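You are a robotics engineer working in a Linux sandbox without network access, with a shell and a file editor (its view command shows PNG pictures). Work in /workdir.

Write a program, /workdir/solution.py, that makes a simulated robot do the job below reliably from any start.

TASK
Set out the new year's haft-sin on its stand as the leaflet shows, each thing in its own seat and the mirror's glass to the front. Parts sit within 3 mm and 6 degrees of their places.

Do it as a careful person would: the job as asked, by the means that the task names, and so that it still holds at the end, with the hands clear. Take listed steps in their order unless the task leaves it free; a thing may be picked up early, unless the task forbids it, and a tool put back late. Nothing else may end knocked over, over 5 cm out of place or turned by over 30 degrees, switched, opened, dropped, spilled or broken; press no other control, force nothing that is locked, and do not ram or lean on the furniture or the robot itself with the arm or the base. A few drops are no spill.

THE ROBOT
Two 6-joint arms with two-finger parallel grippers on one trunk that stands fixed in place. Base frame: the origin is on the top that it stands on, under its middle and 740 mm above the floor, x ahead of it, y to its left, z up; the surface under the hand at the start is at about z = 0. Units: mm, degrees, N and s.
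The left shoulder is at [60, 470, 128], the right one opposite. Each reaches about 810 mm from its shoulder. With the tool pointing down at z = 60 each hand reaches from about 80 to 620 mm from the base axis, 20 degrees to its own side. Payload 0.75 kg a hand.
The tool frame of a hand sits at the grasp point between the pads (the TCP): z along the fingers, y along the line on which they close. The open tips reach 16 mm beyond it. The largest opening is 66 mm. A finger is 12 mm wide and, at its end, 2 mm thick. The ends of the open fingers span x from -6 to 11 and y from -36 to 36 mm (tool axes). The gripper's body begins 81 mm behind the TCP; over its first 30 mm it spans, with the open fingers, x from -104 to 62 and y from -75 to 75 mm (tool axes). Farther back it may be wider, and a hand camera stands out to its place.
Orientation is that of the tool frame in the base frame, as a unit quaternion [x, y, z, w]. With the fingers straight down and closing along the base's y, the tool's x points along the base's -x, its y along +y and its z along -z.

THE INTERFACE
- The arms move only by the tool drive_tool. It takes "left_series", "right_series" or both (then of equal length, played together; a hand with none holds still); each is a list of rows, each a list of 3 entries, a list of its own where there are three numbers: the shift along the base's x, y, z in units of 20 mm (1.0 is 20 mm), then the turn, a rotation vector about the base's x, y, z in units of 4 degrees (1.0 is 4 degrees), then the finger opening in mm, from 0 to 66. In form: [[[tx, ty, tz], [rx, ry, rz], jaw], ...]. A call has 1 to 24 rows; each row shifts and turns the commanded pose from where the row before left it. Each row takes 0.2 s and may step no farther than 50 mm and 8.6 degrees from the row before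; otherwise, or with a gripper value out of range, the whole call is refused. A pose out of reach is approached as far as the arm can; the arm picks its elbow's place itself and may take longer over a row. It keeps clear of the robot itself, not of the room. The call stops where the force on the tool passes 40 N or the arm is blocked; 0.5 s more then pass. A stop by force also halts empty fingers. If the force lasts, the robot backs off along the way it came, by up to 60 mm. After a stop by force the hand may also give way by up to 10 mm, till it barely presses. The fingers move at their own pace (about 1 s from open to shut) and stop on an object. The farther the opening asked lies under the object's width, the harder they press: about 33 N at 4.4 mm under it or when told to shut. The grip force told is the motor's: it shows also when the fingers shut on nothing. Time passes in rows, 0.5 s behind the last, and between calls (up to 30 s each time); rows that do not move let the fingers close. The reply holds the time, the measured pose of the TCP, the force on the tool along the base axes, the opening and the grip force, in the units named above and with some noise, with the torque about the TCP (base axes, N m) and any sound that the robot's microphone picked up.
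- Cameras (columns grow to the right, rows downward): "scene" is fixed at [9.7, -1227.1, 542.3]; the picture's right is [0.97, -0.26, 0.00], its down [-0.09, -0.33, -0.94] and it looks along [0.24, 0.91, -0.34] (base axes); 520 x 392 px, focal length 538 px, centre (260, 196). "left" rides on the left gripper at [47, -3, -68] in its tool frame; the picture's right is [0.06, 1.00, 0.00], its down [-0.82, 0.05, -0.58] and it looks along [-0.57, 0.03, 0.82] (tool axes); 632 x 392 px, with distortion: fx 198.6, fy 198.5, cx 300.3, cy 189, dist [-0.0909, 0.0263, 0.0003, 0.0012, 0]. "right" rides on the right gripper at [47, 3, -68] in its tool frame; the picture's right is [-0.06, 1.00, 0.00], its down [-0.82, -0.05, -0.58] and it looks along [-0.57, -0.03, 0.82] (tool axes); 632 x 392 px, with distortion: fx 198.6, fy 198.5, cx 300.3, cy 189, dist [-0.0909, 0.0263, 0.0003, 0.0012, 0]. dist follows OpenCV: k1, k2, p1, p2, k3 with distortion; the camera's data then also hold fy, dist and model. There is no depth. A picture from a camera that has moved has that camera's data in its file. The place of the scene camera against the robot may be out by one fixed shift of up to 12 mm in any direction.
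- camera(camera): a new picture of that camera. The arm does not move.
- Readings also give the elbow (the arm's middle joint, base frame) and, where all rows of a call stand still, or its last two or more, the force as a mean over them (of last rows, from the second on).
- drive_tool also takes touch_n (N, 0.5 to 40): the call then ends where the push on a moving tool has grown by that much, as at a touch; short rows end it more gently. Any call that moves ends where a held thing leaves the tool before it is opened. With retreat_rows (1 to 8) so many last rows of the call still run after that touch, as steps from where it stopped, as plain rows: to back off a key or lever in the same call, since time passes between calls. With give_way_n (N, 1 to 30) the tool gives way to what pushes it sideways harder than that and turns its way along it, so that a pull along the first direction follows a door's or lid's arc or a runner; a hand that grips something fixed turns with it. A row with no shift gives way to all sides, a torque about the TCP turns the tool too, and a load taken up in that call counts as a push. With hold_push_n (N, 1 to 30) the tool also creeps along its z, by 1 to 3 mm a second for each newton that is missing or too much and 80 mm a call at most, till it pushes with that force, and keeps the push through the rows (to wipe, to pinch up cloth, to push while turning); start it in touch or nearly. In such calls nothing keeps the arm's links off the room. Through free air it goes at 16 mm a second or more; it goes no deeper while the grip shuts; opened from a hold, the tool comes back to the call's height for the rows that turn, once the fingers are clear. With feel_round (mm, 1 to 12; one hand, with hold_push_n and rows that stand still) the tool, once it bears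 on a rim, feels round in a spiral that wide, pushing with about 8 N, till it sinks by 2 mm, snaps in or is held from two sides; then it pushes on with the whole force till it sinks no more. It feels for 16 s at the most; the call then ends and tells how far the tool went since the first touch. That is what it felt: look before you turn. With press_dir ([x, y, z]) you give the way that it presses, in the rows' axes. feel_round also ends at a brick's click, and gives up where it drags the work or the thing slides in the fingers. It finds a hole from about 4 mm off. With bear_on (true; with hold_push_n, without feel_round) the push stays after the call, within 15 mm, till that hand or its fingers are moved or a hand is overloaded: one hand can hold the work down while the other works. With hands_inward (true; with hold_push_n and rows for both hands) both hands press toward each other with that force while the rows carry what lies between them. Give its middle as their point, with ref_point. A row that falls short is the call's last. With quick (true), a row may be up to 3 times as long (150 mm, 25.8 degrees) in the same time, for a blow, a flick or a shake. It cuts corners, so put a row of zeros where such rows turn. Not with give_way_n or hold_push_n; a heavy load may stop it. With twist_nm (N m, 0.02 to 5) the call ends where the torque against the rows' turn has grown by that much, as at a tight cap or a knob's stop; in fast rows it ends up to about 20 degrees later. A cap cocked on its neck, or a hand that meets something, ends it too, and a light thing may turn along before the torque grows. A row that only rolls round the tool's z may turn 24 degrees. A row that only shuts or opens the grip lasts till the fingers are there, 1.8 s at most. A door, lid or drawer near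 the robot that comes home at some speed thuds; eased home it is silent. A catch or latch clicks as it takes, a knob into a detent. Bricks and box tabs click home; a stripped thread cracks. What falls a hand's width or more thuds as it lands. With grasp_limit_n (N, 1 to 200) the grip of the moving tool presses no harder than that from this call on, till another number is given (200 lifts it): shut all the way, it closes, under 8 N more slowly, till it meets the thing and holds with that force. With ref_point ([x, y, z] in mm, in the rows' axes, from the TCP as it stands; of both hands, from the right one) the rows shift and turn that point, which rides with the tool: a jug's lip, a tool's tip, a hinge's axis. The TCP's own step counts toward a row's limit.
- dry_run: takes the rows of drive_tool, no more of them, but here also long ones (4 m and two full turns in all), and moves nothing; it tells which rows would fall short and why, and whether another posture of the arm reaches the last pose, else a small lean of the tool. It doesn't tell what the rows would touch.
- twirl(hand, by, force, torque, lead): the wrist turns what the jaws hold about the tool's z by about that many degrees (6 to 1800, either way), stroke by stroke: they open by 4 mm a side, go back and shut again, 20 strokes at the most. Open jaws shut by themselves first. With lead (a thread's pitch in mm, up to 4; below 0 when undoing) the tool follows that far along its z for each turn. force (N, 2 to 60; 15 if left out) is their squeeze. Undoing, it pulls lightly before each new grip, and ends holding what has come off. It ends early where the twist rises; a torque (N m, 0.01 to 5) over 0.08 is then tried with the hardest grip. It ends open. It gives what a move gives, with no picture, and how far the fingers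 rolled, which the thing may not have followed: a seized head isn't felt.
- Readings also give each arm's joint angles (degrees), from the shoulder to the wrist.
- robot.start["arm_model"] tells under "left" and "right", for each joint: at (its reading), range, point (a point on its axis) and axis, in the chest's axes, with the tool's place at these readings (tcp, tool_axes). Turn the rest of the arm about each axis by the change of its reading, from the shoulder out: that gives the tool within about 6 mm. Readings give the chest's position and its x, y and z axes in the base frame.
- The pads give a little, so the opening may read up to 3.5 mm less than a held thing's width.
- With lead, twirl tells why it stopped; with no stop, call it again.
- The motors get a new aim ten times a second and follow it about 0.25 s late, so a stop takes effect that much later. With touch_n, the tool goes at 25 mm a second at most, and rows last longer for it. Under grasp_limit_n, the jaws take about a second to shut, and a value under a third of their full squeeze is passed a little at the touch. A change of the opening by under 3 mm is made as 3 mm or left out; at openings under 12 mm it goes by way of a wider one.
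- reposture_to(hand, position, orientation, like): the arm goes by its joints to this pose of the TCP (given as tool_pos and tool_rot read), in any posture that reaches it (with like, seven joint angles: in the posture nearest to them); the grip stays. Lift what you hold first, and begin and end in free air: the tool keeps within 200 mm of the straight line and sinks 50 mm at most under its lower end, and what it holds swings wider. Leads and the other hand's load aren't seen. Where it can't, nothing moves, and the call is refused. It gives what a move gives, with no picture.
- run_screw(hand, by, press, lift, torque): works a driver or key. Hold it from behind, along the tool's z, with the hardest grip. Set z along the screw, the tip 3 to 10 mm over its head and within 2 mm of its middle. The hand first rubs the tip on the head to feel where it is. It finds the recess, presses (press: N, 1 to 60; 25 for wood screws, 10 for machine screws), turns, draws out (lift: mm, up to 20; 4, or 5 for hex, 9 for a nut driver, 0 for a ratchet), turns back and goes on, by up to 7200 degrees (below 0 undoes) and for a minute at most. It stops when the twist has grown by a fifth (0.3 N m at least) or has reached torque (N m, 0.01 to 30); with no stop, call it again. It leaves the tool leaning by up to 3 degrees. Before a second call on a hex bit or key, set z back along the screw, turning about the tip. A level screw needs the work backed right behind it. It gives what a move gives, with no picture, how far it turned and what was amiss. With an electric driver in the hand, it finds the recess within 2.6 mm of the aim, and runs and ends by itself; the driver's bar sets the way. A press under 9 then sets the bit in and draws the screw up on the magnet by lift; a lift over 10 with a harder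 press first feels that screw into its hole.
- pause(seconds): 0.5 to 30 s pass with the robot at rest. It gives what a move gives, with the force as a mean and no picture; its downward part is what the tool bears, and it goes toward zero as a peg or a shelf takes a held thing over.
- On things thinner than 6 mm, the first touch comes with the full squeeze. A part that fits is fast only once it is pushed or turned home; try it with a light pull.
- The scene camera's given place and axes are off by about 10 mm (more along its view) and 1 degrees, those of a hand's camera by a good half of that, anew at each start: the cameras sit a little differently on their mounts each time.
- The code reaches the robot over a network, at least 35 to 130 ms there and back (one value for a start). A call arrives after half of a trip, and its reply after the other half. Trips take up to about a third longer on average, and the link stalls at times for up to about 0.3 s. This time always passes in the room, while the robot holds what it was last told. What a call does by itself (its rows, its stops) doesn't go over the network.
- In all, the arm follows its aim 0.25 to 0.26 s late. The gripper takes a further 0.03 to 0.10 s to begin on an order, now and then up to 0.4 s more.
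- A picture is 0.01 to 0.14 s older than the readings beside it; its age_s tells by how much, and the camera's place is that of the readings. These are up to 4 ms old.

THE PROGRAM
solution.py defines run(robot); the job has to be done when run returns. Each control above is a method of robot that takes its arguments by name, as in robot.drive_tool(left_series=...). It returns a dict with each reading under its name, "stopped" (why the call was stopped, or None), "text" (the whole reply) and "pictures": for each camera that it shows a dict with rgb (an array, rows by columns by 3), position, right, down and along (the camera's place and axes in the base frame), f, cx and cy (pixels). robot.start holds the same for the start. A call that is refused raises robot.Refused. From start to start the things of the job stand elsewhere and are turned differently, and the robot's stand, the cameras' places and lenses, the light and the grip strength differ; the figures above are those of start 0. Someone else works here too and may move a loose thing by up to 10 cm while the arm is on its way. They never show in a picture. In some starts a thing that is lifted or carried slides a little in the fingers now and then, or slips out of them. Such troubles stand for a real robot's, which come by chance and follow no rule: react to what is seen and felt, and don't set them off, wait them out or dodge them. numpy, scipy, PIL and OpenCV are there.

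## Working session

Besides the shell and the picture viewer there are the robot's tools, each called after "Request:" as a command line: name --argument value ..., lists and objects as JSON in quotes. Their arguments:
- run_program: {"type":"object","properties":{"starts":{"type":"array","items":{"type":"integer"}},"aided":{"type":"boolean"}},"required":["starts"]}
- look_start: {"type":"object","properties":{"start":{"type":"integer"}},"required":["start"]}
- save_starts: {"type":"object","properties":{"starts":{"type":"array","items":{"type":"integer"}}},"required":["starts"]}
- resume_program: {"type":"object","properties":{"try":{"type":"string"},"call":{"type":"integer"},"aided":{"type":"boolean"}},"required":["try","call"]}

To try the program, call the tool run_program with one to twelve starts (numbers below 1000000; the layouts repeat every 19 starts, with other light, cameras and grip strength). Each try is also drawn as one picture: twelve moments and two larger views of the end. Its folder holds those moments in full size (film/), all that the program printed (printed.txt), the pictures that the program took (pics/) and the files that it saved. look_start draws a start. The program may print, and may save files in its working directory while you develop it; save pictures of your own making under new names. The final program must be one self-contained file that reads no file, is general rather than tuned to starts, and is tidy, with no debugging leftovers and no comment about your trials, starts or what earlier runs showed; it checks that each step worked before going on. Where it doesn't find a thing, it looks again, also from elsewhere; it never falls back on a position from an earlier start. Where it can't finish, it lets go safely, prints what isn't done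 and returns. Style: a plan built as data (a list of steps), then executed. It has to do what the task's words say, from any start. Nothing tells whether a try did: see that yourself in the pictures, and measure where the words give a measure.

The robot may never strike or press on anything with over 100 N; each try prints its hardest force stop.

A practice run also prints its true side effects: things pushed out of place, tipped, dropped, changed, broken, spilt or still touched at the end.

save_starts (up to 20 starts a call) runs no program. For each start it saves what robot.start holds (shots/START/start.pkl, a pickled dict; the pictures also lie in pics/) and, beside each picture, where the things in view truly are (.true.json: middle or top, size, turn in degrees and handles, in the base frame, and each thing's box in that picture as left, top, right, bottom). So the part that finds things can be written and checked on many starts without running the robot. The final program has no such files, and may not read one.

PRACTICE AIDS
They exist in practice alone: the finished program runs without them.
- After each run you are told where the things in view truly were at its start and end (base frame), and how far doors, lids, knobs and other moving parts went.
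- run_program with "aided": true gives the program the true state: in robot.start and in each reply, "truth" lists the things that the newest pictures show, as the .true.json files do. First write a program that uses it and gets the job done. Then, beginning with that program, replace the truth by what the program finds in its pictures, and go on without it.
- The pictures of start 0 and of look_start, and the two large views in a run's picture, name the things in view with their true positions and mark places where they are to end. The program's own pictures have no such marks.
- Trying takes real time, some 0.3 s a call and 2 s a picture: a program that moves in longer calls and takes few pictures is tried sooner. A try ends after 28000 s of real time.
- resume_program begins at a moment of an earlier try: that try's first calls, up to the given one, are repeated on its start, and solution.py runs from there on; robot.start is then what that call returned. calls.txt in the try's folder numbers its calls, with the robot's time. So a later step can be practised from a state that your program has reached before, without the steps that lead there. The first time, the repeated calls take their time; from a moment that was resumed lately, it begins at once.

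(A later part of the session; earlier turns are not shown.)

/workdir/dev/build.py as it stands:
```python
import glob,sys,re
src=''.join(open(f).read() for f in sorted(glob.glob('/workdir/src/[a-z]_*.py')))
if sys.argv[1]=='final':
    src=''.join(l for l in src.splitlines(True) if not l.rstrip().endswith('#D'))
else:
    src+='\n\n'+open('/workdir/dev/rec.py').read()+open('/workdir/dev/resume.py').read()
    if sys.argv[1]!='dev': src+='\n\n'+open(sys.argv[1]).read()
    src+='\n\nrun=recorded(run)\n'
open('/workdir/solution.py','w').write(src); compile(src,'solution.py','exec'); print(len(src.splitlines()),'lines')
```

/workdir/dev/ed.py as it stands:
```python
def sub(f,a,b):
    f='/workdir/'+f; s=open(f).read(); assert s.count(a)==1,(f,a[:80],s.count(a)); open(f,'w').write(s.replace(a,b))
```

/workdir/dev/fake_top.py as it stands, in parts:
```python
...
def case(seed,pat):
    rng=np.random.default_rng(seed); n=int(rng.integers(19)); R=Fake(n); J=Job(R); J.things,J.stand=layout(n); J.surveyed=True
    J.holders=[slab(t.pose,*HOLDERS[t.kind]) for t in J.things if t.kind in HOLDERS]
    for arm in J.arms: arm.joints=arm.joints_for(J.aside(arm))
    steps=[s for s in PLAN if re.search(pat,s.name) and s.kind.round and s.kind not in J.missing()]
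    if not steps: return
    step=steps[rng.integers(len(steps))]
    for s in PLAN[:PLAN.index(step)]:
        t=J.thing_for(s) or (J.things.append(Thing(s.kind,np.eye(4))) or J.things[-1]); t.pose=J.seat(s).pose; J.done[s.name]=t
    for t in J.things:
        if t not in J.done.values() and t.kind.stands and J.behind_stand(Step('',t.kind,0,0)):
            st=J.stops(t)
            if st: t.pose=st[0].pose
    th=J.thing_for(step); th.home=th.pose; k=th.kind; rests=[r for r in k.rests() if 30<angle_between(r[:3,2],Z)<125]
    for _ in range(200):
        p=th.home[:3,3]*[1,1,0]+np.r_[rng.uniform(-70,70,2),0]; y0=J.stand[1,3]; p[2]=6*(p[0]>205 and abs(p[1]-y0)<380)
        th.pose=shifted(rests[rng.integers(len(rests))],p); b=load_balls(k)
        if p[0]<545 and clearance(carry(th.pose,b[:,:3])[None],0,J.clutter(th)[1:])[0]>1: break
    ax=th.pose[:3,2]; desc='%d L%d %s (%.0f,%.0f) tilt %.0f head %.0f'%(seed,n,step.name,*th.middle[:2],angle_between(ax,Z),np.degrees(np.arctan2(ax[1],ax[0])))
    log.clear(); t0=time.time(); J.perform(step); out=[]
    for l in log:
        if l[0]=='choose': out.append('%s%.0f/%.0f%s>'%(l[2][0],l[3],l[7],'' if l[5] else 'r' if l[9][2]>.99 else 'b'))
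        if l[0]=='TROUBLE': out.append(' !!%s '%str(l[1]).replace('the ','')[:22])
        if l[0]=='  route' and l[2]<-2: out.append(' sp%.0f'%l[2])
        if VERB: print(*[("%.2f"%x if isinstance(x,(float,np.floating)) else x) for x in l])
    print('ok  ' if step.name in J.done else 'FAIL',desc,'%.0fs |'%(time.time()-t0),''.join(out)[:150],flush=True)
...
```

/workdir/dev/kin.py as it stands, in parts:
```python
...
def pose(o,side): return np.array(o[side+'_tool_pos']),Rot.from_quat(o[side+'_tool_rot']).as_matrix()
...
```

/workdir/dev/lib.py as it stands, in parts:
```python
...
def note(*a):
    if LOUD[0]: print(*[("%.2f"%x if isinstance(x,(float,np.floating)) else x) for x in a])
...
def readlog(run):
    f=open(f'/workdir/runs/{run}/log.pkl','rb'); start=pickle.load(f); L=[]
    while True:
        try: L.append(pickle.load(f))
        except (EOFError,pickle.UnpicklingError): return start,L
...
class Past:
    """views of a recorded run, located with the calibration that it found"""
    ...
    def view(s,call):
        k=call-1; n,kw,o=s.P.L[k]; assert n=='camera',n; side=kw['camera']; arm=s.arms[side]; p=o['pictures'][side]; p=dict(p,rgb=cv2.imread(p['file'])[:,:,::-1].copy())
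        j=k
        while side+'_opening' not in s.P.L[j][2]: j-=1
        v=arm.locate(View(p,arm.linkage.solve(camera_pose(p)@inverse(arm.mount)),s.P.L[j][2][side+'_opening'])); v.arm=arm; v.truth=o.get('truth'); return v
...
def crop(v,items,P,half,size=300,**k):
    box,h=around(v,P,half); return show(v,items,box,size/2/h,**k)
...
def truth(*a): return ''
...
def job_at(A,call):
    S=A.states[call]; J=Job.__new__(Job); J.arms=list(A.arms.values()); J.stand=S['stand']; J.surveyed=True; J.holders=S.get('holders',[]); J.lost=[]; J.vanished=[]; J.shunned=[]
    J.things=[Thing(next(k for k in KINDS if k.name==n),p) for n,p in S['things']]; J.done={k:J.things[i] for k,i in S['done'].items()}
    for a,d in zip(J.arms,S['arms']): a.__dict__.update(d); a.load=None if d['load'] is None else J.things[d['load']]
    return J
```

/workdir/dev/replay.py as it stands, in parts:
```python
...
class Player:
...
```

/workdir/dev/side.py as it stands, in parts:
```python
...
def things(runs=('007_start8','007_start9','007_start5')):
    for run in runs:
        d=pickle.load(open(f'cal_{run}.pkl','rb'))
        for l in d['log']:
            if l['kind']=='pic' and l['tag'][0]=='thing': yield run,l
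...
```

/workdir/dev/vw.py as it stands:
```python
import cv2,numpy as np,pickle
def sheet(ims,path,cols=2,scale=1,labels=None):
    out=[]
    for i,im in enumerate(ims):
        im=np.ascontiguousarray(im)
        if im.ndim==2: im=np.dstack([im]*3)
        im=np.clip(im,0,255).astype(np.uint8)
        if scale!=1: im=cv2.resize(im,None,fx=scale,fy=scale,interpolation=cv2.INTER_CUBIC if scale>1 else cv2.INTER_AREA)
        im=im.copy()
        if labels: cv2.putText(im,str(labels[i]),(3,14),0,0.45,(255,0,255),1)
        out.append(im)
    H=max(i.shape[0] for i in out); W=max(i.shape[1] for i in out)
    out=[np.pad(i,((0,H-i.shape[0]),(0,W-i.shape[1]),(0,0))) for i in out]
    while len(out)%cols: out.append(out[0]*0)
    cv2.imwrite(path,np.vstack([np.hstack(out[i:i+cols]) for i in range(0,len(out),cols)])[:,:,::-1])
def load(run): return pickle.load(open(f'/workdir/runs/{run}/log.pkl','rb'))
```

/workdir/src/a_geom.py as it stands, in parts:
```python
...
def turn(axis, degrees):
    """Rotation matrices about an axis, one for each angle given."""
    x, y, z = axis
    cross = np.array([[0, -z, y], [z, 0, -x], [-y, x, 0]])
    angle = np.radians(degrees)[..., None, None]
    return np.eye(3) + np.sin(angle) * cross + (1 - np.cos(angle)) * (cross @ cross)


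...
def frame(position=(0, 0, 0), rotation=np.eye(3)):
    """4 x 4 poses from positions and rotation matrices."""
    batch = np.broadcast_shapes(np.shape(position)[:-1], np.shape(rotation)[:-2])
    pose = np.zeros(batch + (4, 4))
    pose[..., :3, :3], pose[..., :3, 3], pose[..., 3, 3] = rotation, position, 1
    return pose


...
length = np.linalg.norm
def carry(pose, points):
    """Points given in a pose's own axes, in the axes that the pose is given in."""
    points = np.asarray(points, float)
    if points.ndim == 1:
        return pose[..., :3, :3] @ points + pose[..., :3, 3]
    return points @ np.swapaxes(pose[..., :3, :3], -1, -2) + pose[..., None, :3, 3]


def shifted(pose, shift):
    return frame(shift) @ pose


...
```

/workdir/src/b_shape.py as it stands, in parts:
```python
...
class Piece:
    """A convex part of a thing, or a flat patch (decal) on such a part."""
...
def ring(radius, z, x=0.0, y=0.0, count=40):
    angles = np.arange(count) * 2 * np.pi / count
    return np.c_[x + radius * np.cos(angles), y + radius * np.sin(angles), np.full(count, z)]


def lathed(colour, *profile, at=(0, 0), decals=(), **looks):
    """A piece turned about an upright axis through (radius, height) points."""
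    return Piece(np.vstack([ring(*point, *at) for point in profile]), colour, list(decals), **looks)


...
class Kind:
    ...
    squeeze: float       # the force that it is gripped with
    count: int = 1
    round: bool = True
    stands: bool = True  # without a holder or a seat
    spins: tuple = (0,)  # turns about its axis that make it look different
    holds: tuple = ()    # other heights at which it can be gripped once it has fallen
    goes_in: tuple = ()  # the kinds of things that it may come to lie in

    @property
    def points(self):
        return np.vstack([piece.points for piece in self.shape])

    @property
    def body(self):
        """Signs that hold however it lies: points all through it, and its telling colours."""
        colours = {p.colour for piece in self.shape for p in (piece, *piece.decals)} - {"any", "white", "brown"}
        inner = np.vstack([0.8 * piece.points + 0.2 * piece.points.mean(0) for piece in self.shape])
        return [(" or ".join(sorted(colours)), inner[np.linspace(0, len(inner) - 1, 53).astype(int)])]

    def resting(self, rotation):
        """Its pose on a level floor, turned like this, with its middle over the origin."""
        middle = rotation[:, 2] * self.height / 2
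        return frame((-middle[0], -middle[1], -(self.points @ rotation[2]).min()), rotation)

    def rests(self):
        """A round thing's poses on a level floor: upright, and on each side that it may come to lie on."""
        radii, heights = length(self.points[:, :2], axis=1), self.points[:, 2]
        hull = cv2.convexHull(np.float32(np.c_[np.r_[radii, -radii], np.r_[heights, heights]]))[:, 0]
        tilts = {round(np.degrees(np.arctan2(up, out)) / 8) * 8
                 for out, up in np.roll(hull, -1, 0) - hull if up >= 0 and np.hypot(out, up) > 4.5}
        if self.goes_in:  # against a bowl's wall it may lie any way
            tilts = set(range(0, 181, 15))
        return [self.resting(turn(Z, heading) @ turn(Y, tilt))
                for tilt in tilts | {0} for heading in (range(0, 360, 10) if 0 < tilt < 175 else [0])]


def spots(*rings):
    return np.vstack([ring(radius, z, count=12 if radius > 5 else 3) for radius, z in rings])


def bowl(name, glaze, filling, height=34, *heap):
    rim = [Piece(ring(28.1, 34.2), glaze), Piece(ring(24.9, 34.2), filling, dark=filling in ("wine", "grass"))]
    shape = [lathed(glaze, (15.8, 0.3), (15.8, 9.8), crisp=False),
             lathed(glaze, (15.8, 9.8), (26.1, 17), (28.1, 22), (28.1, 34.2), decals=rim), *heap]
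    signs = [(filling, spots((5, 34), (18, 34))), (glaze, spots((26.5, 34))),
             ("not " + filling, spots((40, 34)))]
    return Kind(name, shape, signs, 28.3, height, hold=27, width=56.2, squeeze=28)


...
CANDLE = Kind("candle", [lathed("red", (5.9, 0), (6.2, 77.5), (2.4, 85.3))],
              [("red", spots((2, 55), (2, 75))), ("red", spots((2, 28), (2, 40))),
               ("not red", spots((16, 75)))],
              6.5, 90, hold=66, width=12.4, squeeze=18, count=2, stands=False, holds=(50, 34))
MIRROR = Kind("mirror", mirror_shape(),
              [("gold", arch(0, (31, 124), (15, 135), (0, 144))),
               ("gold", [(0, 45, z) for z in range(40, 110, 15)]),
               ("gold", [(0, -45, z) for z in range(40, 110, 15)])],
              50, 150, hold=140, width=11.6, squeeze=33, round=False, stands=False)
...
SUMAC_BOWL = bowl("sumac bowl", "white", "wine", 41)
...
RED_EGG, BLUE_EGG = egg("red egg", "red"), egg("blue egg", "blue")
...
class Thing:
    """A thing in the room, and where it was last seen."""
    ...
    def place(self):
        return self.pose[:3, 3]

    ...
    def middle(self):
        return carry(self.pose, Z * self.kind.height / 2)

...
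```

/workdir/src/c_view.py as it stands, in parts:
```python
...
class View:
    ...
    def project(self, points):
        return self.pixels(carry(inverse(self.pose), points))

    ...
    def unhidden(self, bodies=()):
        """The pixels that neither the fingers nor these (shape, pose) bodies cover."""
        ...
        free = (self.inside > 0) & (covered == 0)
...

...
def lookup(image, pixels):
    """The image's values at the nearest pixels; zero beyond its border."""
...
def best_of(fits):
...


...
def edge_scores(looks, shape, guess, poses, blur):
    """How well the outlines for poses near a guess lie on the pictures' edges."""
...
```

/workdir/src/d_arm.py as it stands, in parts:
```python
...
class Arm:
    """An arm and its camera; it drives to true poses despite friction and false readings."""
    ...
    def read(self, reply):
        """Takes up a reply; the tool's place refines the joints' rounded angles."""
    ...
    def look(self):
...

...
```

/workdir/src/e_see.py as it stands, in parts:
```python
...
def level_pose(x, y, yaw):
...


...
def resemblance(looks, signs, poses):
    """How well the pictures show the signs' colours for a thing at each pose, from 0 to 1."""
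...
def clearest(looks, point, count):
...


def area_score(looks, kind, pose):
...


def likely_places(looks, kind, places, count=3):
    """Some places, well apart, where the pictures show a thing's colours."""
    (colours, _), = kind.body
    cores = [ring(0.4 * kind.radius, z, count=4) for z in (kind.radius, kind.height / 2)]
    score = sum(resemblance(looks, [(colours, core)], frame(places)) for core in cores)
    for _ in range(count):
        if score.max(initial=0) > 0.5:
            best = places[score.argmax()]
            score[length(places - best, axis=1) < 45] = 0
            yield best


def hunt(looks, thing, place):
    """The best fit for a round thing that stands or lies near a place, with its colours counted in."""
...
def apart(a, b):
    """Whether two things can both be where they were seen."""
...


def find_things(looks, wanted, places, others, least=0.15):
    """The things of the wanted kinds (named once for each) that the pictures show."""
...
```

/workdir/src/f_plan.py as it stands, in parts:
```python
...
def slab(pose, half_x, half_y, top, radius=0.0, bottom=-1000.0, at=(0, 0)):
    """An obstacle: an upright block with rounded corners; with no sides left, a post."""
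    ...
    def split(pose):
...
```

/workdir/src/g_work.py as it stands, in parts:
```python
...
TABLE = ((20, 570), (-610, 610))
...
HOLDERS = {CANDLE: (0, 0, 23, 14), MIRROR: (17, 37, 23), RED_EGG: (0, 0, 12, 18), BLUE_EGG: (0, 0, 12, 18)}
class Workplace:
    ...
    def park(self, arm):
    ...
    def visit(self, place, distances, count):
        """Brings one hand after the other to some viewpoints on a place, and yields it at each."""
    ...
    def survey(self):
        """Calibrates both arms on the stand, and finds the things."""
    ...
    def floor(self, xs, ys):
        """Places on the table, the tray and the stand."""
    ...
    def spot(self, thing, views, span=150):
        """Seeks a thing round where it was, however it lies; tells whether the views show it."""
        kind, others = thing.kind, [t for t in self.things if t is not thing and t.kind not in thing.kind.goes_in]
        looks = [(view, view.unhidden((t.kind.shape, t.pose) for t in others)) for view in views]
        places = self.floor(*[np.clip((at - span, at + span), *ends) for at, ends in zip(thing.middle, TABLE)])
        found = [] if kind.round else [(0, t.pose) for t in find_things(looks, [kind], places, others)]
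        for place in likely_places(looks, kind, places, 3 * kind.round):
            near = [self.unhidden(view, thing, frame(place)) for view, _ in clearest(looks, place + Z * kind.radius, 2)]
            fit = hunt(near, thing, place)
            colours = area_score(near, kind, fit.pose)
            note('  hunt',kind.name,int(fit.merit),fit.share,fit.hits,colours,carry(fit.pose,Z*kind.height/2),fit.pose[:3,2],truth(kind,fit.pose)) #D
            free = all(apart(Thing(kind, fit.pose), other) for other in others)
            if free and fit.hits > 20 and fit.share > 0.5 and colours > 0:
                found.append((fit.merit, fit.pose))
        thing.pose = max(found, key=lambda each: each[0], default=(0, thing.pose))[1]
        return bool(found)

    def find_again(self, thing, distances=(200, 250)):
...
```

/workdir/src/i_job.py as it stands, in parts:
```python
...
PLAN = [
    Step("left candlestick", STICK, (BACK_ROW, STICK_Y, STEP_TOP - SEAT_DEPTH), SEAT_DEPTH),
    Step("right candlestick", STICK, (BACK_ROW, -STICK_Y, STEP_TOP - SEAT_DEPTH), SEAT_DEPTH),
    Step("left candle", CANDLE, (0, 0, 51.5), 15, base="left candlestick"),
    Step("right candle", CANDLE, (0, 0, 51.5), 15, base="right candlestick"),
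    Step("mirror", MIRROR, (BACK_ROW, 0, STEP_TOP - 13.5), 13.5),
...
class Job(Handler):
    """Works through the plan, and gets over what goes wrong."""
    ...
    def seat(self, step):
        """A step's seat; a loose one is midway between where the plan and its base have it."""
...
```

View /workdir/v/a.png

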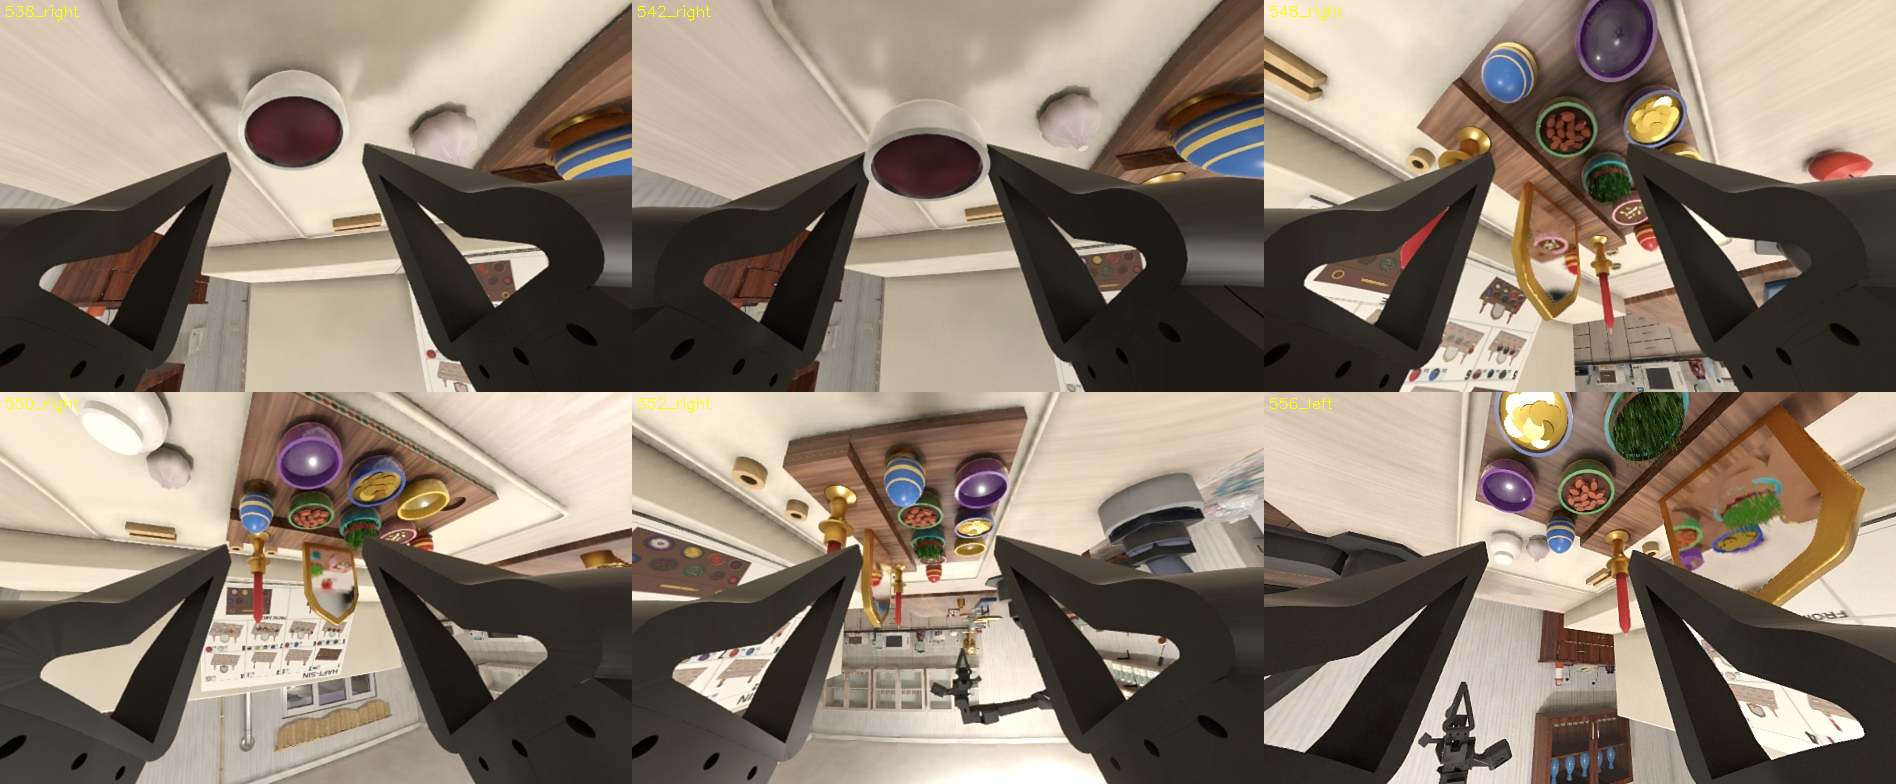

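```bash
cd /workdir/dev; cat fake.py; sed -e 's/if 30<angle_between(r\[:3,2\],Z)<125/if 170<angle_between(r[:3,2],Z)/' fake_top.py > fake_over.py; timeout 500 python fake_over.py bowl 0 14
```

```text
"""kinematic dry run of the planner over the layouts"""
import sys,time,json,glob; sys.path.insert(0,'/workdir/dev')
import lib
from lib import *
KEY={'red egg':'red wooden','blue egg':'blue wooden','candle':'red candle'}
def layout(n):
    T={}
    for f in glob.glob(f'/workdir/shots/{n}/pics/*.true.json'):
        for t in json.load(open(f))['things']: T[(t['name'],*t['centre'][:2])]=t
    T=list(T.values())
    try: T=json.load(open('/workdir/dev/layouts.json'))[str(n)]
    except Exception: pass
    things=[Thing(k,frame((*t['centre'][:2],max(t['foot_top_z'][0],0)))) for t in T for k in KINDS if KEY.get(k.name,k.name) in t['name'] and 'holder' not in t['name']]
    y0=[t.place[1]+285 for t in things if t.kind is MIRROR][0]
    return things,level_pose(336,y0,0)
class Fake:
    def __init__(s,n):
        s.start=pickle.load(open(f'/workdir/shots/{n}/start.pkl','rb')); s.rows=0
    def pause(s,**k): return s.start
    def camera(s,camera): return s.start
def send(self,commands,jaw=None,still=2,**o):
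    self.jaw=self.jaw if jaw is None else min(jaw,OPEN); self.opening=self.jaw if self.jaw else (self.load.kind.width if self.load else W[0])
    self.robot.rows+=len(commands)+still+3
def steer(self,path,still=2,free=True):
    path=np.atleast_2d(path); self.joints=path[-1]; send(self,path)
W=[0]
Arm.send=send; Arm.steer=steer; Arm.look=lambda s: type('V',(),dict(tool=s.tool,joints=s.joints))()
Arm.reposture=lambda s,p:setattr(s,'adrift',False)
def watch(s,v,t,*a,**k): W[0]=t.kind.width; return True
def watch_load(s,arm,v,*a): arm.load.pose=arm.tool@arm.grip; return True
Job.watch=watch; Job.watch_neighbours=lambda *a:None; Job.watch_load=watch_load; Job.look_by_stand=lambda s,a:a.look(); Job.check=lambda *a:True; Job.sits=lambda *a:True; Job.unhidden=lambda *a:None
Job.press_home=lambda s,arm,w,seat,bottom:(arm.lower(arm.grip[:3,3],bottom),True)[1]
Job.search_table=lambda s:None; Job.survey=lambda s:None
lib.measure=lambda looks,kind,guess,*a,**k:Fit(guess,None,100,1.)
lib.truth=lambda *a:''
log=[]
lib.note=lambda *a:log.append(a)
lib.print=lambda *a:None
if __name__=='__main__':
  for n in map(int,sys.argv[2:]):
      t0=time.time(); R=Fake(n); J=Job(R); J.things,J.stand=layout(n); J.surveyed=True; out=[]; log.clear()
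      J.holders=[slab(t.pose,*HOLDERS[t.kind]) for t in J.things if t.kind in HOLDERS]
      for arm in J.arms: arm.joints=arm.joints_for(J.aside(arm))
      nm=len(J.missing())
      try: J.work()
      except Trouble as e: print('GIVE UP',e)
      J.finish(); cur=''
      for l in log:
          if l[0]=='STEP': out.append('  '+l[1][:7]+':'); cur=l[1]
          if l[0]=='choose': out.append('%s%.0f/%.0f>'%(l[2][0],l[3],l[7]))
          if l[0]=='TROUBLE': out.append(' !!%s '%l[1])
          if l[0]=='  route' and l[2]<-.5: out.append(' sp%.0f'%l[2])
          if sys.argv[1] in cur: print(*[("%.2f"%x if isinstance(x,(float,np.floating)) else x) for x in l])
      print(n,'y0',J.stand[1,3],'miss',nm,'undone',16-len(J.done),'%.0fs cpu, %d s sim |'%(time.time()-t0,R.rows*.2),''.join(out),flush=True)
ok   0 L16 coin bowl (419,381) tilt 176 head 0 6s | l42/130b>r16/40r>r1/0>
ok   1 L8 purple bowl (387,-438) tilt 176 head 0 6s | r39/120b>l14/60r>r0/0>
ok   2 L15 sprout bowl (131,207) tilt 176 head 0 12s | l29/130b>r13/40r>l1/20>
ok   3 L15 oleaster bowl (165,-89) tilt 176 head 0 6s | r39/140b>r14/60r>r1/5>
ok   4 L13 sumac bowl (115,-325) tilt 176 head 0 27s | r33/140b>r13/40r> sp-8l1/15>
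ok   5 L12 yellow bowl (322,467) tilt 176 head 0 24s | l40/120b>l14/60r>l0/5>
ok   6 L8 purple bowl (302,-406) tilt 176 head 0 6s | r40/120b>l14/60r>r0/0>
ok   7 L17 coin bowl (401,308) tilt 176 head 0 11s | l41/120b> sp-inf !!left arm has no clear  l45/140b>r16/40r>r1/0>
ok   8 L13 pudding bowl (200,-207) tilt 176 head 0 10s | r37/140b>r13/60r>l2/15>
ok   9 L8 sumac bowl (415,-285) tilt 176 head 0 6s | r44/130b>l14/60r>l0/5>
ok   10 L14 sumac bowl (283,-276) tilt 176 head 0 22s | r32/140b>r13/40r> sp-8l1/15>
ok   11 L2 oleaster bowl (247,-386) tilt 176 head 0 7s | r41/140b>l14/40r>r1/15>
ok   12 L11 sprout bowl (134,104) tilt 176 head 0 12s | l30/140b>r13/40r>l1/20>
ok   13 L17 sumac bowl (165,-86) tilt 176 head 0 26s | r44/130b>l14/60r>l0/5>
```

```bash
cd /workdir; cat > dev/x_over.py <<'EOF'
def run(robot):
    if 'arm_model' not in robot.start: robot.start.update({k:v for k,v in pickle.load(open('/workdir/shots/206/start.pkl','rb')).items() if k not in robot.start})
    J=Job(robot); J.stand=level_pose(336,10,0)
    for s in PLAN[:13]:
        t=Thing(s.kind,J.seat(s).pose); J.things.append(t); J.done[s.name]=t
    st=Job.search_table; Job.search_table=lambda s:None
    J.survey(); Job.search_table=st
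    J.holders=[slab(frame(p),*HOLDERS[k]) for k,p in ((CANDLE,(510,-65,0)),(CANDLE,(510,-135,0)),(MIRROR,(505,-275,0)),(RED_EGG,(470,325,0)),(RED_EGG,(440,245,0)))]
    note('things',[(t.kind.name,t.place.round()) for t in J.things[13:]])
    J.things=[t for t in J.things if t.kind is not SUMAC_BOWL]
    for arm in itertools.islice(J.visit(np.array([287,-246,27.]),(200,250),3),3): arm.look()
    for arm in J.arms: J.park(arm)
    J.arms[0].look()
EOF
python dev/build.py dev/x_over.py
```

```text
2218 lines
```

Request:
save_starts --starts '[206]'

```text
shots/206: start.pkl, pics/000_scene.true.json, pics/000_right.true.json, pics/000_left.true.json
```

Request:
resume_program --try "056_start206" --call 514 --aided true

```text
start 206: the program ran to its end; ended at 1049 s after 86 calls; force stops 0; side effects: none; picture: runs/058_start206/film.png
truly, at the start (base frame, mm): white sumac bowl middle [279.0, -308.0, 27.0], turned 174.0 degrees; small yellow bowl middle [343.0, 253.0, 23.0], turned -23.0 degrees; blue coin bowl middle [361.0, 366.0, 25.0], turned 83.0 degrees; small purple bowl middle [155.0, -58.0, 17.0], turned 46.0 degrees; pink pudding bowl middle [367.0, -414.0, 17.0], turned -54.0 degrees; teal sprout bowl middle [148.0, 89.0, 31.0], turned -163.0 degrees; small red apple middle [80.0, 208.0, 20.0], turned 62.0 degrees; garlic bulb middle [327.0, -214.0, 26.0], turned -113.0 degrees; red wooden egg middle [504.0, 233.0, 30.0], turned 136.0 degrees; blue wooden egg middle [256.0, 242.0, 30.0], turned 97.0 degrees; arched mirror middle [505.0, -275.0, 81.0], turned -90.0 degrees; brass candlestick middle [524.0, 130.0, 40.0], turned 52.0 degrees; red candle middle [510.0, -65.0, 49.0], turned -90.0 degrees; brass candlestick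 middle [529.0, 68.0, 40.0], turned -49.0 degrees; red candle middle [510.0, -135.0, 49.0], turned -90.0 degrees; haft-sin stand middle [336.0, 10.0, 24.0], turned -90.0 degrees
truly, at the end (base frame, mm): white sumac bowl middle [287.0, -246.0, 27.0], turned -163.0 degrees; small yellow bowl middle [262.0, 48.0, 32.0], turned -47.0 degrees; blue coin bowl middle [262.0, -27.0, 34.0], turned 151.0 degrees; small purple bowl middle [261.0, -103.0, 32.0], turned -7.0 degrees; pink pudding bowl middle [333.0, 87.0, 32.0], turned -54.0 degrees; teal sprout bowl middle [331.0, 10.0, 46.0], turned 167.0 degrees; green oleaster bowl middle [332.0, -66.0, 36.0], turned 158.0 degrees; small red apple middle [80.0, 208.0, 20.0], turned 62.0 degrees; garlic bulb middle [337.0, -223.0, 26.0], turned -94.0 degrees; red wooden egg middle [336.0, 152.0, 53.0], turned 124.0 degrees; blue wooden egg middle [336.0, -132.0, 53.0], turned 47.0 degrees; arched mirror middle [412.0, 10.0, 102.0], turned -90.0 degrees; brass candlestick middle [413.0, 132.0, 67.0], turned 49.0 degrees; red candle middle [413.0, 131.0, 127.0], turned -98.0 degrees; brass candlestick middle [412.0, -113.0, 67.0], turned -109.0 degrees; red candle middle [412.0, -113.0, 127.0], turned -82.0 degrees
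```

```bash
cd /workdir; cp old/final_055.py solution.py; grep -v -E "route|cand |  stand|fingers" runs/058_start206/dbg.txt | cut -c1-200; cat dev/replay.py; cat dev/t_ap.py | head -30; python - <<'EOF'
import sys; sys.path.insert(0,'/workdir/dev')
from lib import *
start,L=readlog('058_start206')
for n,kw,o in L[::-1]:
    tr=o.get('truth'); tr=tr.get('things') if isinstance(tr,dict) else tr
    s=[t for t in tr or [] if 'sumac' in t['name']]
    if s: print(s[0]); break
print([(i+1,kw['camera']) for i,(n,kw,o) in enumerate(L) if n=='camera'])
EOF
```

```text
24/928 rough stand 0.74 [356.  14.   0.   0.   0.   4.]
61/987 rough stand 0.80 [344.   2.   0.   0.   0.   0.]
78/1013 calibrated [ 356.   1744.32    0.  ] [0.09 0.38 9.84] 
 [[-0.   -0.    0.   -0.   -0.   -0.   -0.   -0.   -0.   -0.51  3.07  2.85 -0.01 -0.1   0.02]
 [ 0.    0.    0.    0.    0.    0.    0.    0.    0.   -1.18  2.43 -3.48 -0.26 -0.06  0.12]]
78/1013 calibrated [339.1    9.5   -0.13] [ 0.24  0.71 11.39] 
 [[ 0.22 -0.14  0.08 -0.07 -1.1  -3.45  0.06 -0.8  -0.24 -0.6   3.23  3.3   0.06 -0.22  0.06]
 [ 0.07  0.27 -0.21 -0.8  -0.5   0.03 -0.06  0.8  -0.29 -1.02  2.05 -3.69 -0.65 -0.16  0.02]]
78/1013 calibrated [338.96   9.54  -0.12] [ 0.19  0.66 11.33] 
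 [[ 0.22 -0.15  0.08 -0.06 -1.08 -3.62  0.12 -0.82 -0.41 -0.39  2.86  3.24  0.03 -0.24 -0.12]
 [ 0.08  0.28 -0.21 -0.8  -0.5   0.05 -0.12  0.82 -0.31 -1.    2.02 -3.72 -0.66 -0.17  0.  ]]
78/1013 calibrated [338.78   9.51  -0.05] [0.15 0.72 7.94] 
 [[ 0.16 -0.15 -0.01 -0.01 -1.   -3.63 -0.19 -0.59 -1.18 -0.22  3.02  3.13  0.09 -0.32 -0.09]
 [ 0.13  0.26 -0.19 -0.8  -0.5   0.04  0.19  0.59 -0.32 -1.01  2.02 -3.72 -0.66 -0.16  0.  ]]
78/1013 sightings [(9, 6), (7, 6)]
78/1013   found apple [ 82.83 207.91   1.2 ] 0.71
78/1013   found garlic [ 339.48 -226.15    2.86] 0.51
78/1013 things [('apple', array([ 83., 208.,   1.])), ('garlic', array([ 339., -226.,    3.]))]
86/1049 end cpu 23.30
"""replay.py RUN [script]: runs the current sources on a recorded try's replies"""
import sys,os,glob,pickle,cv2,numpy as np
class End(BaseException): pass
class Player:
    Refused=type('Refused',(Exception,),{})
    def __init__(s,run,limit=None):
        s.dir=glob.glob(f'/workdir/runs/{run}*')[0]; f=open(s.dir+'/log.pkl','rb'); s.start=pickle.load(f); s.L=[]; s.i=0; s.limit=limit
        while True:
            try: s.L.append(pickle.load(f))
            except (EOFError,pickle.UnpicklingError): break
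        s.pics=sorted(glob.glob(s.dir+'/pics/*.png'),key=lambda p:int(os.path.basename(p).split('_')[0])); s.pics=[p for p in s.pics if int(os.path.basename(p).split('_')[0])>0]; k=0
        for n,kw,o in s.L:
            for p in o.get('pictures',{}).values(): p['file']=s.pics[k] if k<len(s.pics) else None; k+=1
    def __getattr__(s,name):
        def call(**kw):
            if s.i>=len(s.L) or (s.limit and s.i>=s.limit): raise End('log ends')
            if name=='camera':
                while s.i<len(s.L)-1 and s.L[s.i][0]!='camera': s.i+=1
            n,k,o=s.L[s.i]
            if name=='drive_tool' and (n!=name or {a for a in k if 'series' in a}!={a for a in kw if 'series' in a}): return s.last
            s.i+=1
            while name=='drive_tool' and len(next(v for a,v in k.items() if 'series' in a))==24 and s.L[s.i][0]==name and len(next(v for a,v in kw.items() if 'series' in a))<24 and len(next(v for a,v in s.L[s.i][1].items() if 'series' in a))<3: n,k,o=s.L[s.i]; s.i+=1
            if n!=name or k.get('camera')!=kw.get('camera'): raise End(f'diverged at {s.i}: {n} vs {name}')
            if name!='camera': s.last=o
            o=dict(o); o['pictures']={a:dict(p,rgb=cv2.imread(p['file'])[:,:,::-1].copy()) for a,p in o['pictures'].items()}
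            return o
        return call
from lib import *
def past(run,base):
    P=Past(base); A=Past.__new__(Past); A.P=Player(run); A.arms=P.arms; A.stand=P.stand; A.txt=open(A.P.dir+'/dbg.txt').read(); A.states={}
    pics=A.P.pics; n=sum(len(o.get('pictures',{})) for _,_,o in A.P.L); pics=pics[len(pics)-n:]; k=0
    for _,kw,o in A.P.L:
        for p in o.get('pictures',{}).values(): p['file']=pics[k]; k+=1
    f=open(A.P.dir+'/state.pkl','rb')
    try:
        while True: k,v=pickle.load(f); A.states[k]=v
    except EOFError: pass
    return A
if __name__=='__main__':
    A=past('051_start115','044_start115'); ims=[]
    for c in (341,343,346,348,350,352,354,356,358,360,362,364):
        try:
            v=A.view(c); ims.append(crop(v,[],(266.3,149,46),36,size=300)); print(c,v.pose[:3,3])
        except AssertionError as e: print(c,e)
    sheet(ims,'../v/a.png',4)
{'name': 'white sumac bowl', 'centre': [287.0, -246.0, 27.0], 'size': [57.0, 57.0, 41.0], 'yaw': -163.0, 'tilt': 180, 'foot_top_z': [6.0, 47.0]}
[(2, 'left'), (4, 'right'), (8, 'left'), (10, 'left'), (12, 'left'), (14, 'left'), (16, 'left'), (18, 'left'), (20, 'left'), (22, 'left'), (24, 'left'), (27, 'left'), (29, 'left'), (31, 'left'), (33, 'left'), (35, 'left'), (37, 'left'), (39, 'left'), (41, 'left'), (45, 'right'), (47, 'right'), (49, 'right'), (51, 'right'), (53, 'right'), (55, 'right'), (57, 'right'), (59, 'right'), (61, 'right'), (64, 'right'), (66, 'right'), (68, 'right'), (70, 'right'), (72, 'right'), (74, 'right'), (76, 'right'), (78, 'right'), (80, 'right'), (82, 'right'), (84, 'right'), (86, 'left')]
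```

```bash
cd /workdir/dev; cat > t_white.py <<'EOF'
from lib import *
import time,sys
def past2(run):
    A=Past.__new__(Past); A.P=P=Player(run)
    if 'arm_model' not in P.start: P.start.update({k:v for k,v in pickle.load(open('/workdir/shots/206/start.pkl','rb')).items() if k not in P.start})
    pics=P.pics; n=sum(len(o.get('pictures',{})) for _,_,o in P.L); pics=pics[len(pics)-n:]; k=0
    for _,kw,o in P.L:
        for p in o.get('pictures',{}).values(): p['file']=pics[k]; k+=1
    A.arms={k:Arm(P,k) for k in ('left','right')}; A.txt=t=open(P.dir+'/dbg.txt').read()
    m=list(re.finditer(r'calibrated \[([^\]]*)\][^\n]*\n *\[\[([^\]]*)\]\s*\[([^\]]*)\]',t))[-1]; n=lambda x:np.array(x.split(),float)
    A.stand=level_pose(*n(m[1])); A.arms['left'].flaws=n(m[2]); A.arms['right'].flaws=n(m[3]); A.states={}
    f=open(P.dir+'/state.pkl','rb')
    try:
        while True: k,v=pickle.load(f); A.states[k]=v
    except EOFError: pass
    return A
if __name__=='__main__':
    A=past2('058_start206'); J=job_at(A,86); ims=[]
    rest=shifted(SUMAC_BOWL.resting(turn(Y,180)),(289.5,-248,12.8))
    for c in (45,47,49,51,53,55,57,59,61,80,82,84):
        v=A.view(c); ims.append(crop(v,[(SUMAC_BOWL.shape,rest)] if c%4==1 or c==82 else [],(289,-248,27),55,size=300))
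    sheet(ims,'../v/a.png',6)
EOF
python t_white.py
```

```text
(no output)
```

View /workdir/v/a.png

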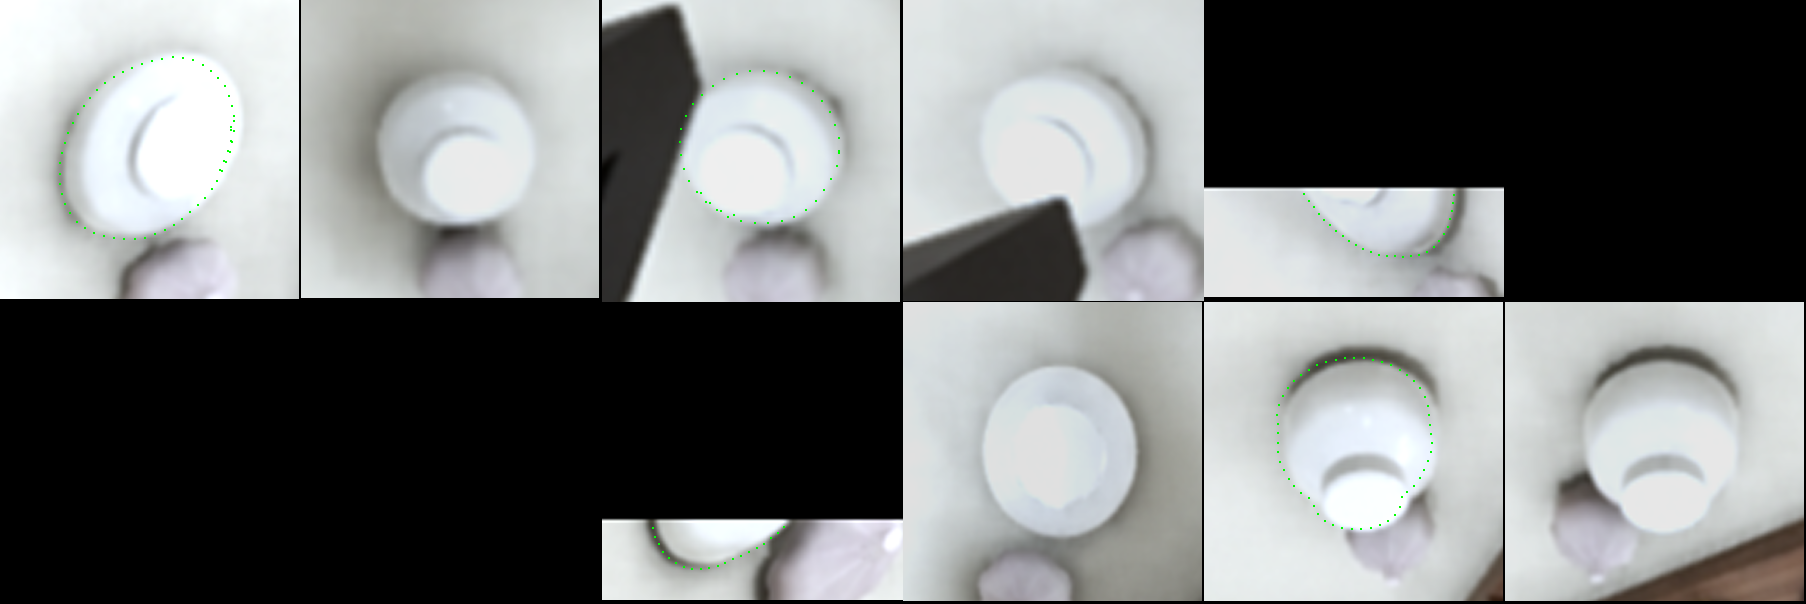

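```bash
cd /workdir/dev; cat > t_white2.py <<'EOF'
from t_white import *
import lib
A=past2('058_start206'); J=job_at(A,86)
def outlined(looks,kind,places,blur,nv):
    rest=kind.resting(turn(Y,180)); rest[2,3]=kind.height
    tiles=np.unique(places[:,:2]//56,axis=0,return_inverse=True)[1].ravel(); score=np.zeros(len(places))
    for tile in range(tiles.max()+1):
        poses=shifted(rest,places[tiles==tile]); mid=shifted(rest,places[tiles==tile].mean(0))
        score[tiles==tile]=edge_scores(clearest(looks,mid[:3,3],nv),kind.shape,mid,poses,blur)
    return score
others=J.things
for name,calls in (('tour',[8,10,12,14,16,18,20,22,24,45,47,49,51,53,55,57,59,61]),('near',[80,82])):
    views=[A.view(c) for c in calls]
    looks=[(v,v.unhidden((t.kind.shape,t.pose) for t in others)) for v in views]
    places=J.floor(*TABLE) if name=='tour' else J.floor((140,440),(-400,-100))
    for blur,nv in ((1.5,2),(1.5,3),(2.5,3)):
        t0=time.time(); s=outlined(looks,SUMAC_BOWL,places,blur,nv); out=[]
        for _ in range(5):
            b=places[s.argmax()]; out.append('(%.0f,%.0f) %.1f'%(*b[:2],s.max())); s[length(places-b,axis=1)<45]=0
        print(name,blur,nv,'%.1fs'%(time.time()-t0),*out)
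EOF
python t_white2.py
```

```text
tour 1.5 2 1.4s (288,-242) 18.9 (528,-342) 15.6 (384,-194) 14.6 (512,-290) 13.9 (128,-590) 13.9
tour 1.5 3 1.7s (524,-134) 21.5 (524,-342) 20.5 (524,-74) 20.4 (288,-242) 20.4 (512,-262) 19.8
tour 2.5 3 1.9s (524,-342) 18.4 (500,-266) 18.1 (524,-130) 17.8 (520,-74) 17.7 (144,-486) 17.5
near 1.5 2 0.1s (288,-248) 26.3 (244,-196) 15.8 (236,-248) 11.3 (404,-192) 11.0 (176,-188) 9.7
near 1.5 3 0.1s (288,-248) 26.3 (244,-196) 15.8 (236,-248) 11.3 (404,-192) 11.0 (176,-188) 9.7
near 2.5 3 0.1s (288,-248) 19.7 (248,-196) 13.5 (236,-252) 9.9 (400,-192) 9.8 (332,-228) 8.8
```

```bash
cd /workdir/dev; cat > /tmp/e3.py <<'EOF'
import sys; sys.path.insert(0,'/workdir/dev')
from ed import sub
sub('src/b_shape.py','''        middle = rotation[:, 2] * self.height / 2
        return frame((-middle[0], -middle[1], -(self.points @ rotation[2]).min()), rotation)
''','''        top = rotation[:, 2] * self.height
        return frame((-top[0] / 2, -top[1] / 2, -(self.points @ rotation[2]).min(initial=top[2])), rotation)
''')
sub('src/b_shape.py','''round(np.degrees(np.arctan2(up, out)) / 8) * 8''','''round(np.degrees(np.arctan2(up, out)) / 7.5) * 7.5''')
sub('src/b_shape.py','''    shape = [lathed(glaze, (15.8, 0.3), (15.8, 9.8), crisp=False),
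''','''    shape = [lathed(glaze, (15.8, 0.3), (15.8, 9.8), crisp=False, decals=[Piece(ring(15.8, 0.3)[::-1], glaze)]),
''')
sub('src/e_see.py','''def likely_places(looks, kind, places, count=3):
    """Some places, well apart, where the pictures show a thing's colours."""
    (colours, _), = kind.body
    cores = [ring(0.4 * kind.radius, z, count=4) for z in (kind.radius, kind.height / 2)]
    score = sum(resemblance(looks, [(colours, core)], frame(places)) for core in cores)
    for _ in range(count):
        if score.max(initial=0) > 0.5:
            best = places[score.argmax()]
            score[length(places - best, axis=1) < 45] = 0
            yield best
''','''def peaks(places, score, least):
    """Up to three places, well apart, with the best scores."""
    for _ in range(3):
        if score.max(initial=0) > least:
            best = places[score.argmax()]
            score[length(places - best, axis=1) < 45] = 0
            yield best


def coloured_places(looks, kind, places):
    """Places where the pictures show a thing's colours."""
    (colours, _), = kind.body
    cores = [ring(0.4 * kind.radius, z, count=4) for z in (kind.radius, kind.height / 2)]
    return peaks(places, sum(resemblance(looks, [(colours, core)], frame(places)) for core in cores), 0.5)


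def outlined_places(looks, kind, places):
    """Places where the pictures show the outline of a white thing that lies upside down."""
    rest, tiles = kind.resting(turn(Y, 180)), places[:, :2] // 56
    score = resemblance(looks, [("white", carry(rest, spots((10, 0), (22, 14))))], frame(places)) ** 8
    for tile in np.unique(tiles, axis=0):
        inside = (tiles == tile).all(1)
        guess = shifted(rest, places[inside].mean(0))
        near = clearest(looks, guess[:3, 3], 2)
        score[inside] *= edge_scores(near, kind.shape, guess, shifted(rest, places[inside]), 1.5)
    note('  outlined',score.max(initial=0)) #D
    return peaks(places, score, 6)
''')
sub('src/g_work.py','''        found = [] if kind.round else [(0, t.pose) for t in find_things(looks, [kind], places, others)]
        for place in likely_places(looks, kind, places, 3 * kind.round):
            near = [self.unhidden(view, thing, frame(place)) for view, _ in clearest(looks, place + Z * kind.radius, 2)]
            fit = hunt(near, thing, place)
            colours = area_score(near, kind, fit.pose)
            note('  hunt',kind.name,int(fit.merit),fit.share,fit.hits,colours,carry(fit.pose,Z*kind.height/2),fit.pose[:3,2],truth(kind,fit.pose)) #D
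            free = all(apart(Thing(kind, fit.pose), other) for other in others)
            if free and fit.hits > 20 and fit.share > 0.5 and colours > 0:
                found.append((fit.merit, fit.pose))
        thing.pose = max(found, key=lambda each: each[0], default=(0, thing.pose))[1]
        return bool(found)
''','''
        def fits_at(likely):
            for place in likely:
                near = [self.unhidden(view, thing, frame(place))
                        for view, _ in clearest(looks, place + Z * kind.radius, 2)]
                fit = hunt(near, thing, place)
                colours = area_score(near, kind, fit.pose)
                note('  hunt',kind.name,int(fit.merit),fit.share,fit.hits,colours,carry(fit.pose,Z*kind.height/2),fit.pose[:3,2],truth(kind,fit.pose)) #D
                shown = fit.share > 0.5 and colours > 0 or fit.share > 0.7 and colours == 0 and kind.white
                if shown and fit.hits > 20 and all(apart(Thing(kind, fit.pose), other) for other in others):
                    yield fit

        if kind.round:
            fits = list(fits_at(coloured_places(looks, kind, places)))
            if kind.white and not fits:
                fits = list(fits_at(outlined_places(looks, kind, places)))
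            found = [best_of(fits)] if fits else []
        else:
            found = find_things(looks, [kind], places, others)
        thing.pose = found[0].pose if found else thing.pose
        return bool(found)
''')
sub('src/b_shape.py','''    @property
    def body(self):''','''    @property
    def white(self):
        """Whether it shows no colour when it lies upside down."""
        return self.shape[0].colour == "white"

    @property
    def body(self):''')
EOF
python /tmp/e3.py; cat > t_white3.py <<'EOF'
from t_white import *
A=past2('058_start206'); J=job_at(A,86)
for name,calls,span,at in (('tour',[8,10,12,14,16,18,20,22,24,45,47,49,51,53,55,57,59,61],700,(336,10)),('near',[80,82],150,(270,-160)),('near',[82,84],150,(270,-160)),('one',[80],25,(280,-240)),('one',[84],25,(280,-240)),('one',[47],25,(280,-240))):
    views=[A.view(c) for c in calls]; t0=time.time(); th=Thing(SUMAC_BOWL,frame((*at,100)))
    print(name,J.spot(th,views,span),th.middle,th.pose[:3,2],'%.1fs'%(time.time()-t0))
EOF
python t_white3.py
```

```text
  outlined 16.92
  hunt sumac bowl 11 0.38 15 0.00 [ 305.79 -251.29   27.62] [ 0.44 -0.75  0.49] 
  hunt sumac bowl 18 0.31 41 0.00 [ 362.46 -161.7    30.75] [ 0.15  0.99 -0.03] 
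  hunt sumac bowl 30 0.35 48 -2.00 [ 489.09 -377.92   35.56] [-0.    1.   -0.07] 
tour False [336.   10.  120.5] [0. 0. 1.] 13.8s
  outlined 18.09
  hunt sumac bowl 35 0.21 50 0.00 [ 254.08 -260.65   62.47] [-0.11 -0.02 -0.99] 
  hunt sumac bowl 22 0.46 46 -1.60 [ 176.92 -214.08  166.04] [-0.  0.  1.] 
  hunt sumac bowl 22 0.46 46 -1.60 [ 176.92 -214.08  166.04] [-0.  0.  1.] 
near False [ 270.  -160.   120.5] [0. 0. 1.] 11.9s
  outlined 8.86
  hunt sumac bowl 42 0.30 51 0.00 [ 189.39 -314.52   68.79] [ 1.   -0.02 -0.  ] 
  hunt sumac bowl 30 0.18 41 0.00 [ 184.01 -260.11   67.73] [ 0.94  0.33 -0.03] 
near False [ 270.  -160.   120.5] [0. 0. 1.] 7.7s
  outlined 15.34
  hunt sumac bowl 18 0.30 28 0.00 [ 252.42 -278.38   33.55] [-0.78 -0.62  0.06] 
one False [ 280.  -240.   120.5] [0. 0. 1.] 1.9s
  outlined 1.30
one False [ 280.  -240.   120.5] [0. 0. 1.] 0.0s
  outlined 6.83
  hunt sumac bowl 14 0.47 20 0.00 [ 272.17 -271.43   34.38] [ 0.48 -0.88  0.01] 
one False [ 280.  -240.   120.5] [0. 0. 1.] 1.5s
```

```bash
cd /workdir/dev; cat > t_white4.py <<'EOF'
from t_white import *
A=past2('058_start206'); J=job_at(A,86); kind=SUMAC_BOWL
rest=kind.resting(turn(Y,180)); print(rest); P=np.array([[288,-248,3.],[250,-290,3]])
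for c in (47,49,80,82,84):
    v=A.view(c); looks=[(v,v.unhidden((t.kind.shape,t.pose) for t in J.things))]
    pts=carry(rest,spots((10,0),(22,14)))
    print(c,resemblance(looks,[('white',pts)],frame(P)),edge_scores(looks,kind.shape,shifted(rest,P[0]),shifted(rest,P),1.5))
    print(lookup(v.hsv,v.project(pts+P[0]))[::4].astype(float).round(2).tolist())
    near=[J.unhidden(v,Thing(kind,frame(P[0])))]
    fit=hunt(near,Thing(kind,frame((0,0,500))),P[0]); print('   ',fit.share,fit.hits,fit.merit,Thing(kind,fit.pose).middle,fit.pose[:3,2])
EOF
python t_white4.py
```

```text
[[-1.  0.  0. -0.]
 [ 0.  1.  0. -0.]
 [-0.  0. -1. 41.]
 [ 0.  0.  0.  1.]]
47 [0.9  0.93] [9.01 2.19]
[[180.0, 0.01, 1.15], [179.88, 0.0, 1.15], [180.0, 0.02, 1.15], [207.5, 0.06, 1.15], [0.0, 0.0, 1.15], [185.12, 0.03, 0.9]]
    0.43103448275862066 25 13.70093725830782 [ 267.74 -270.69   26.5 ] [-0.02 -0.04 -1.  ]
49 [0.82 0.88] [8.54 0.63]
[[180.0, 0.0, 1.17], [180.0, 0.0, 1.17], [180.0, 0.0, 1.17], [182.88, 0.04, 1.17], [198.75, 0.06, 1.17], [202.62, 0.06, 1.17]]
    0.36585365853658536 15 8.88926115448101 [ 266.35 -270.13   30.6 ] [0.86 0.14 0.49]
80 [0.93 0.93] [27.16  3.14]
[[183.88, 0.05, 1.1], [180.0, 0.02, 1.1], [180.0, 0.0, 1.1], [211.12, 0.07, 1.07], [209.25, 0.07, 1.05], [180.0, 0.01, 1.1]]
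    0.3076923076923077 28 17.603979608129812 [ 254.59 -280.95   33.78] [-0.77 -0.63  0.05]
82 [0.7  0.84] [11.36  1.89]
[[212.0, 0.07, 1.16], [190.12, 0.05, 1.3], [194.25, 0.05, 1.3], [212.88, 0.08, 1.23], [210.88, 0.07, 1.3], [210.12, 0.06, 1.19]]
    0.3404255319148936 32 21.11411432385395 [ 250.6  -259.14   47.5 ] [0.86 0.08 0.5 ]
84 [0.65 0.86] [9.82 2.84]
[[0.0, 0.0, 1.13], [0.0, 0.0, 1.13], [0.0, 0.0, 1.13], [180.0, 0.0, 1.13], [179.25, 0.0, 1.13], [180.0, 0.03, 1.13]]
    0.2535211267605634 36 29.382421659474577 [ 248.01 -313.96   67.4 ] [ 0.01 -0.03 -1.  ]
```

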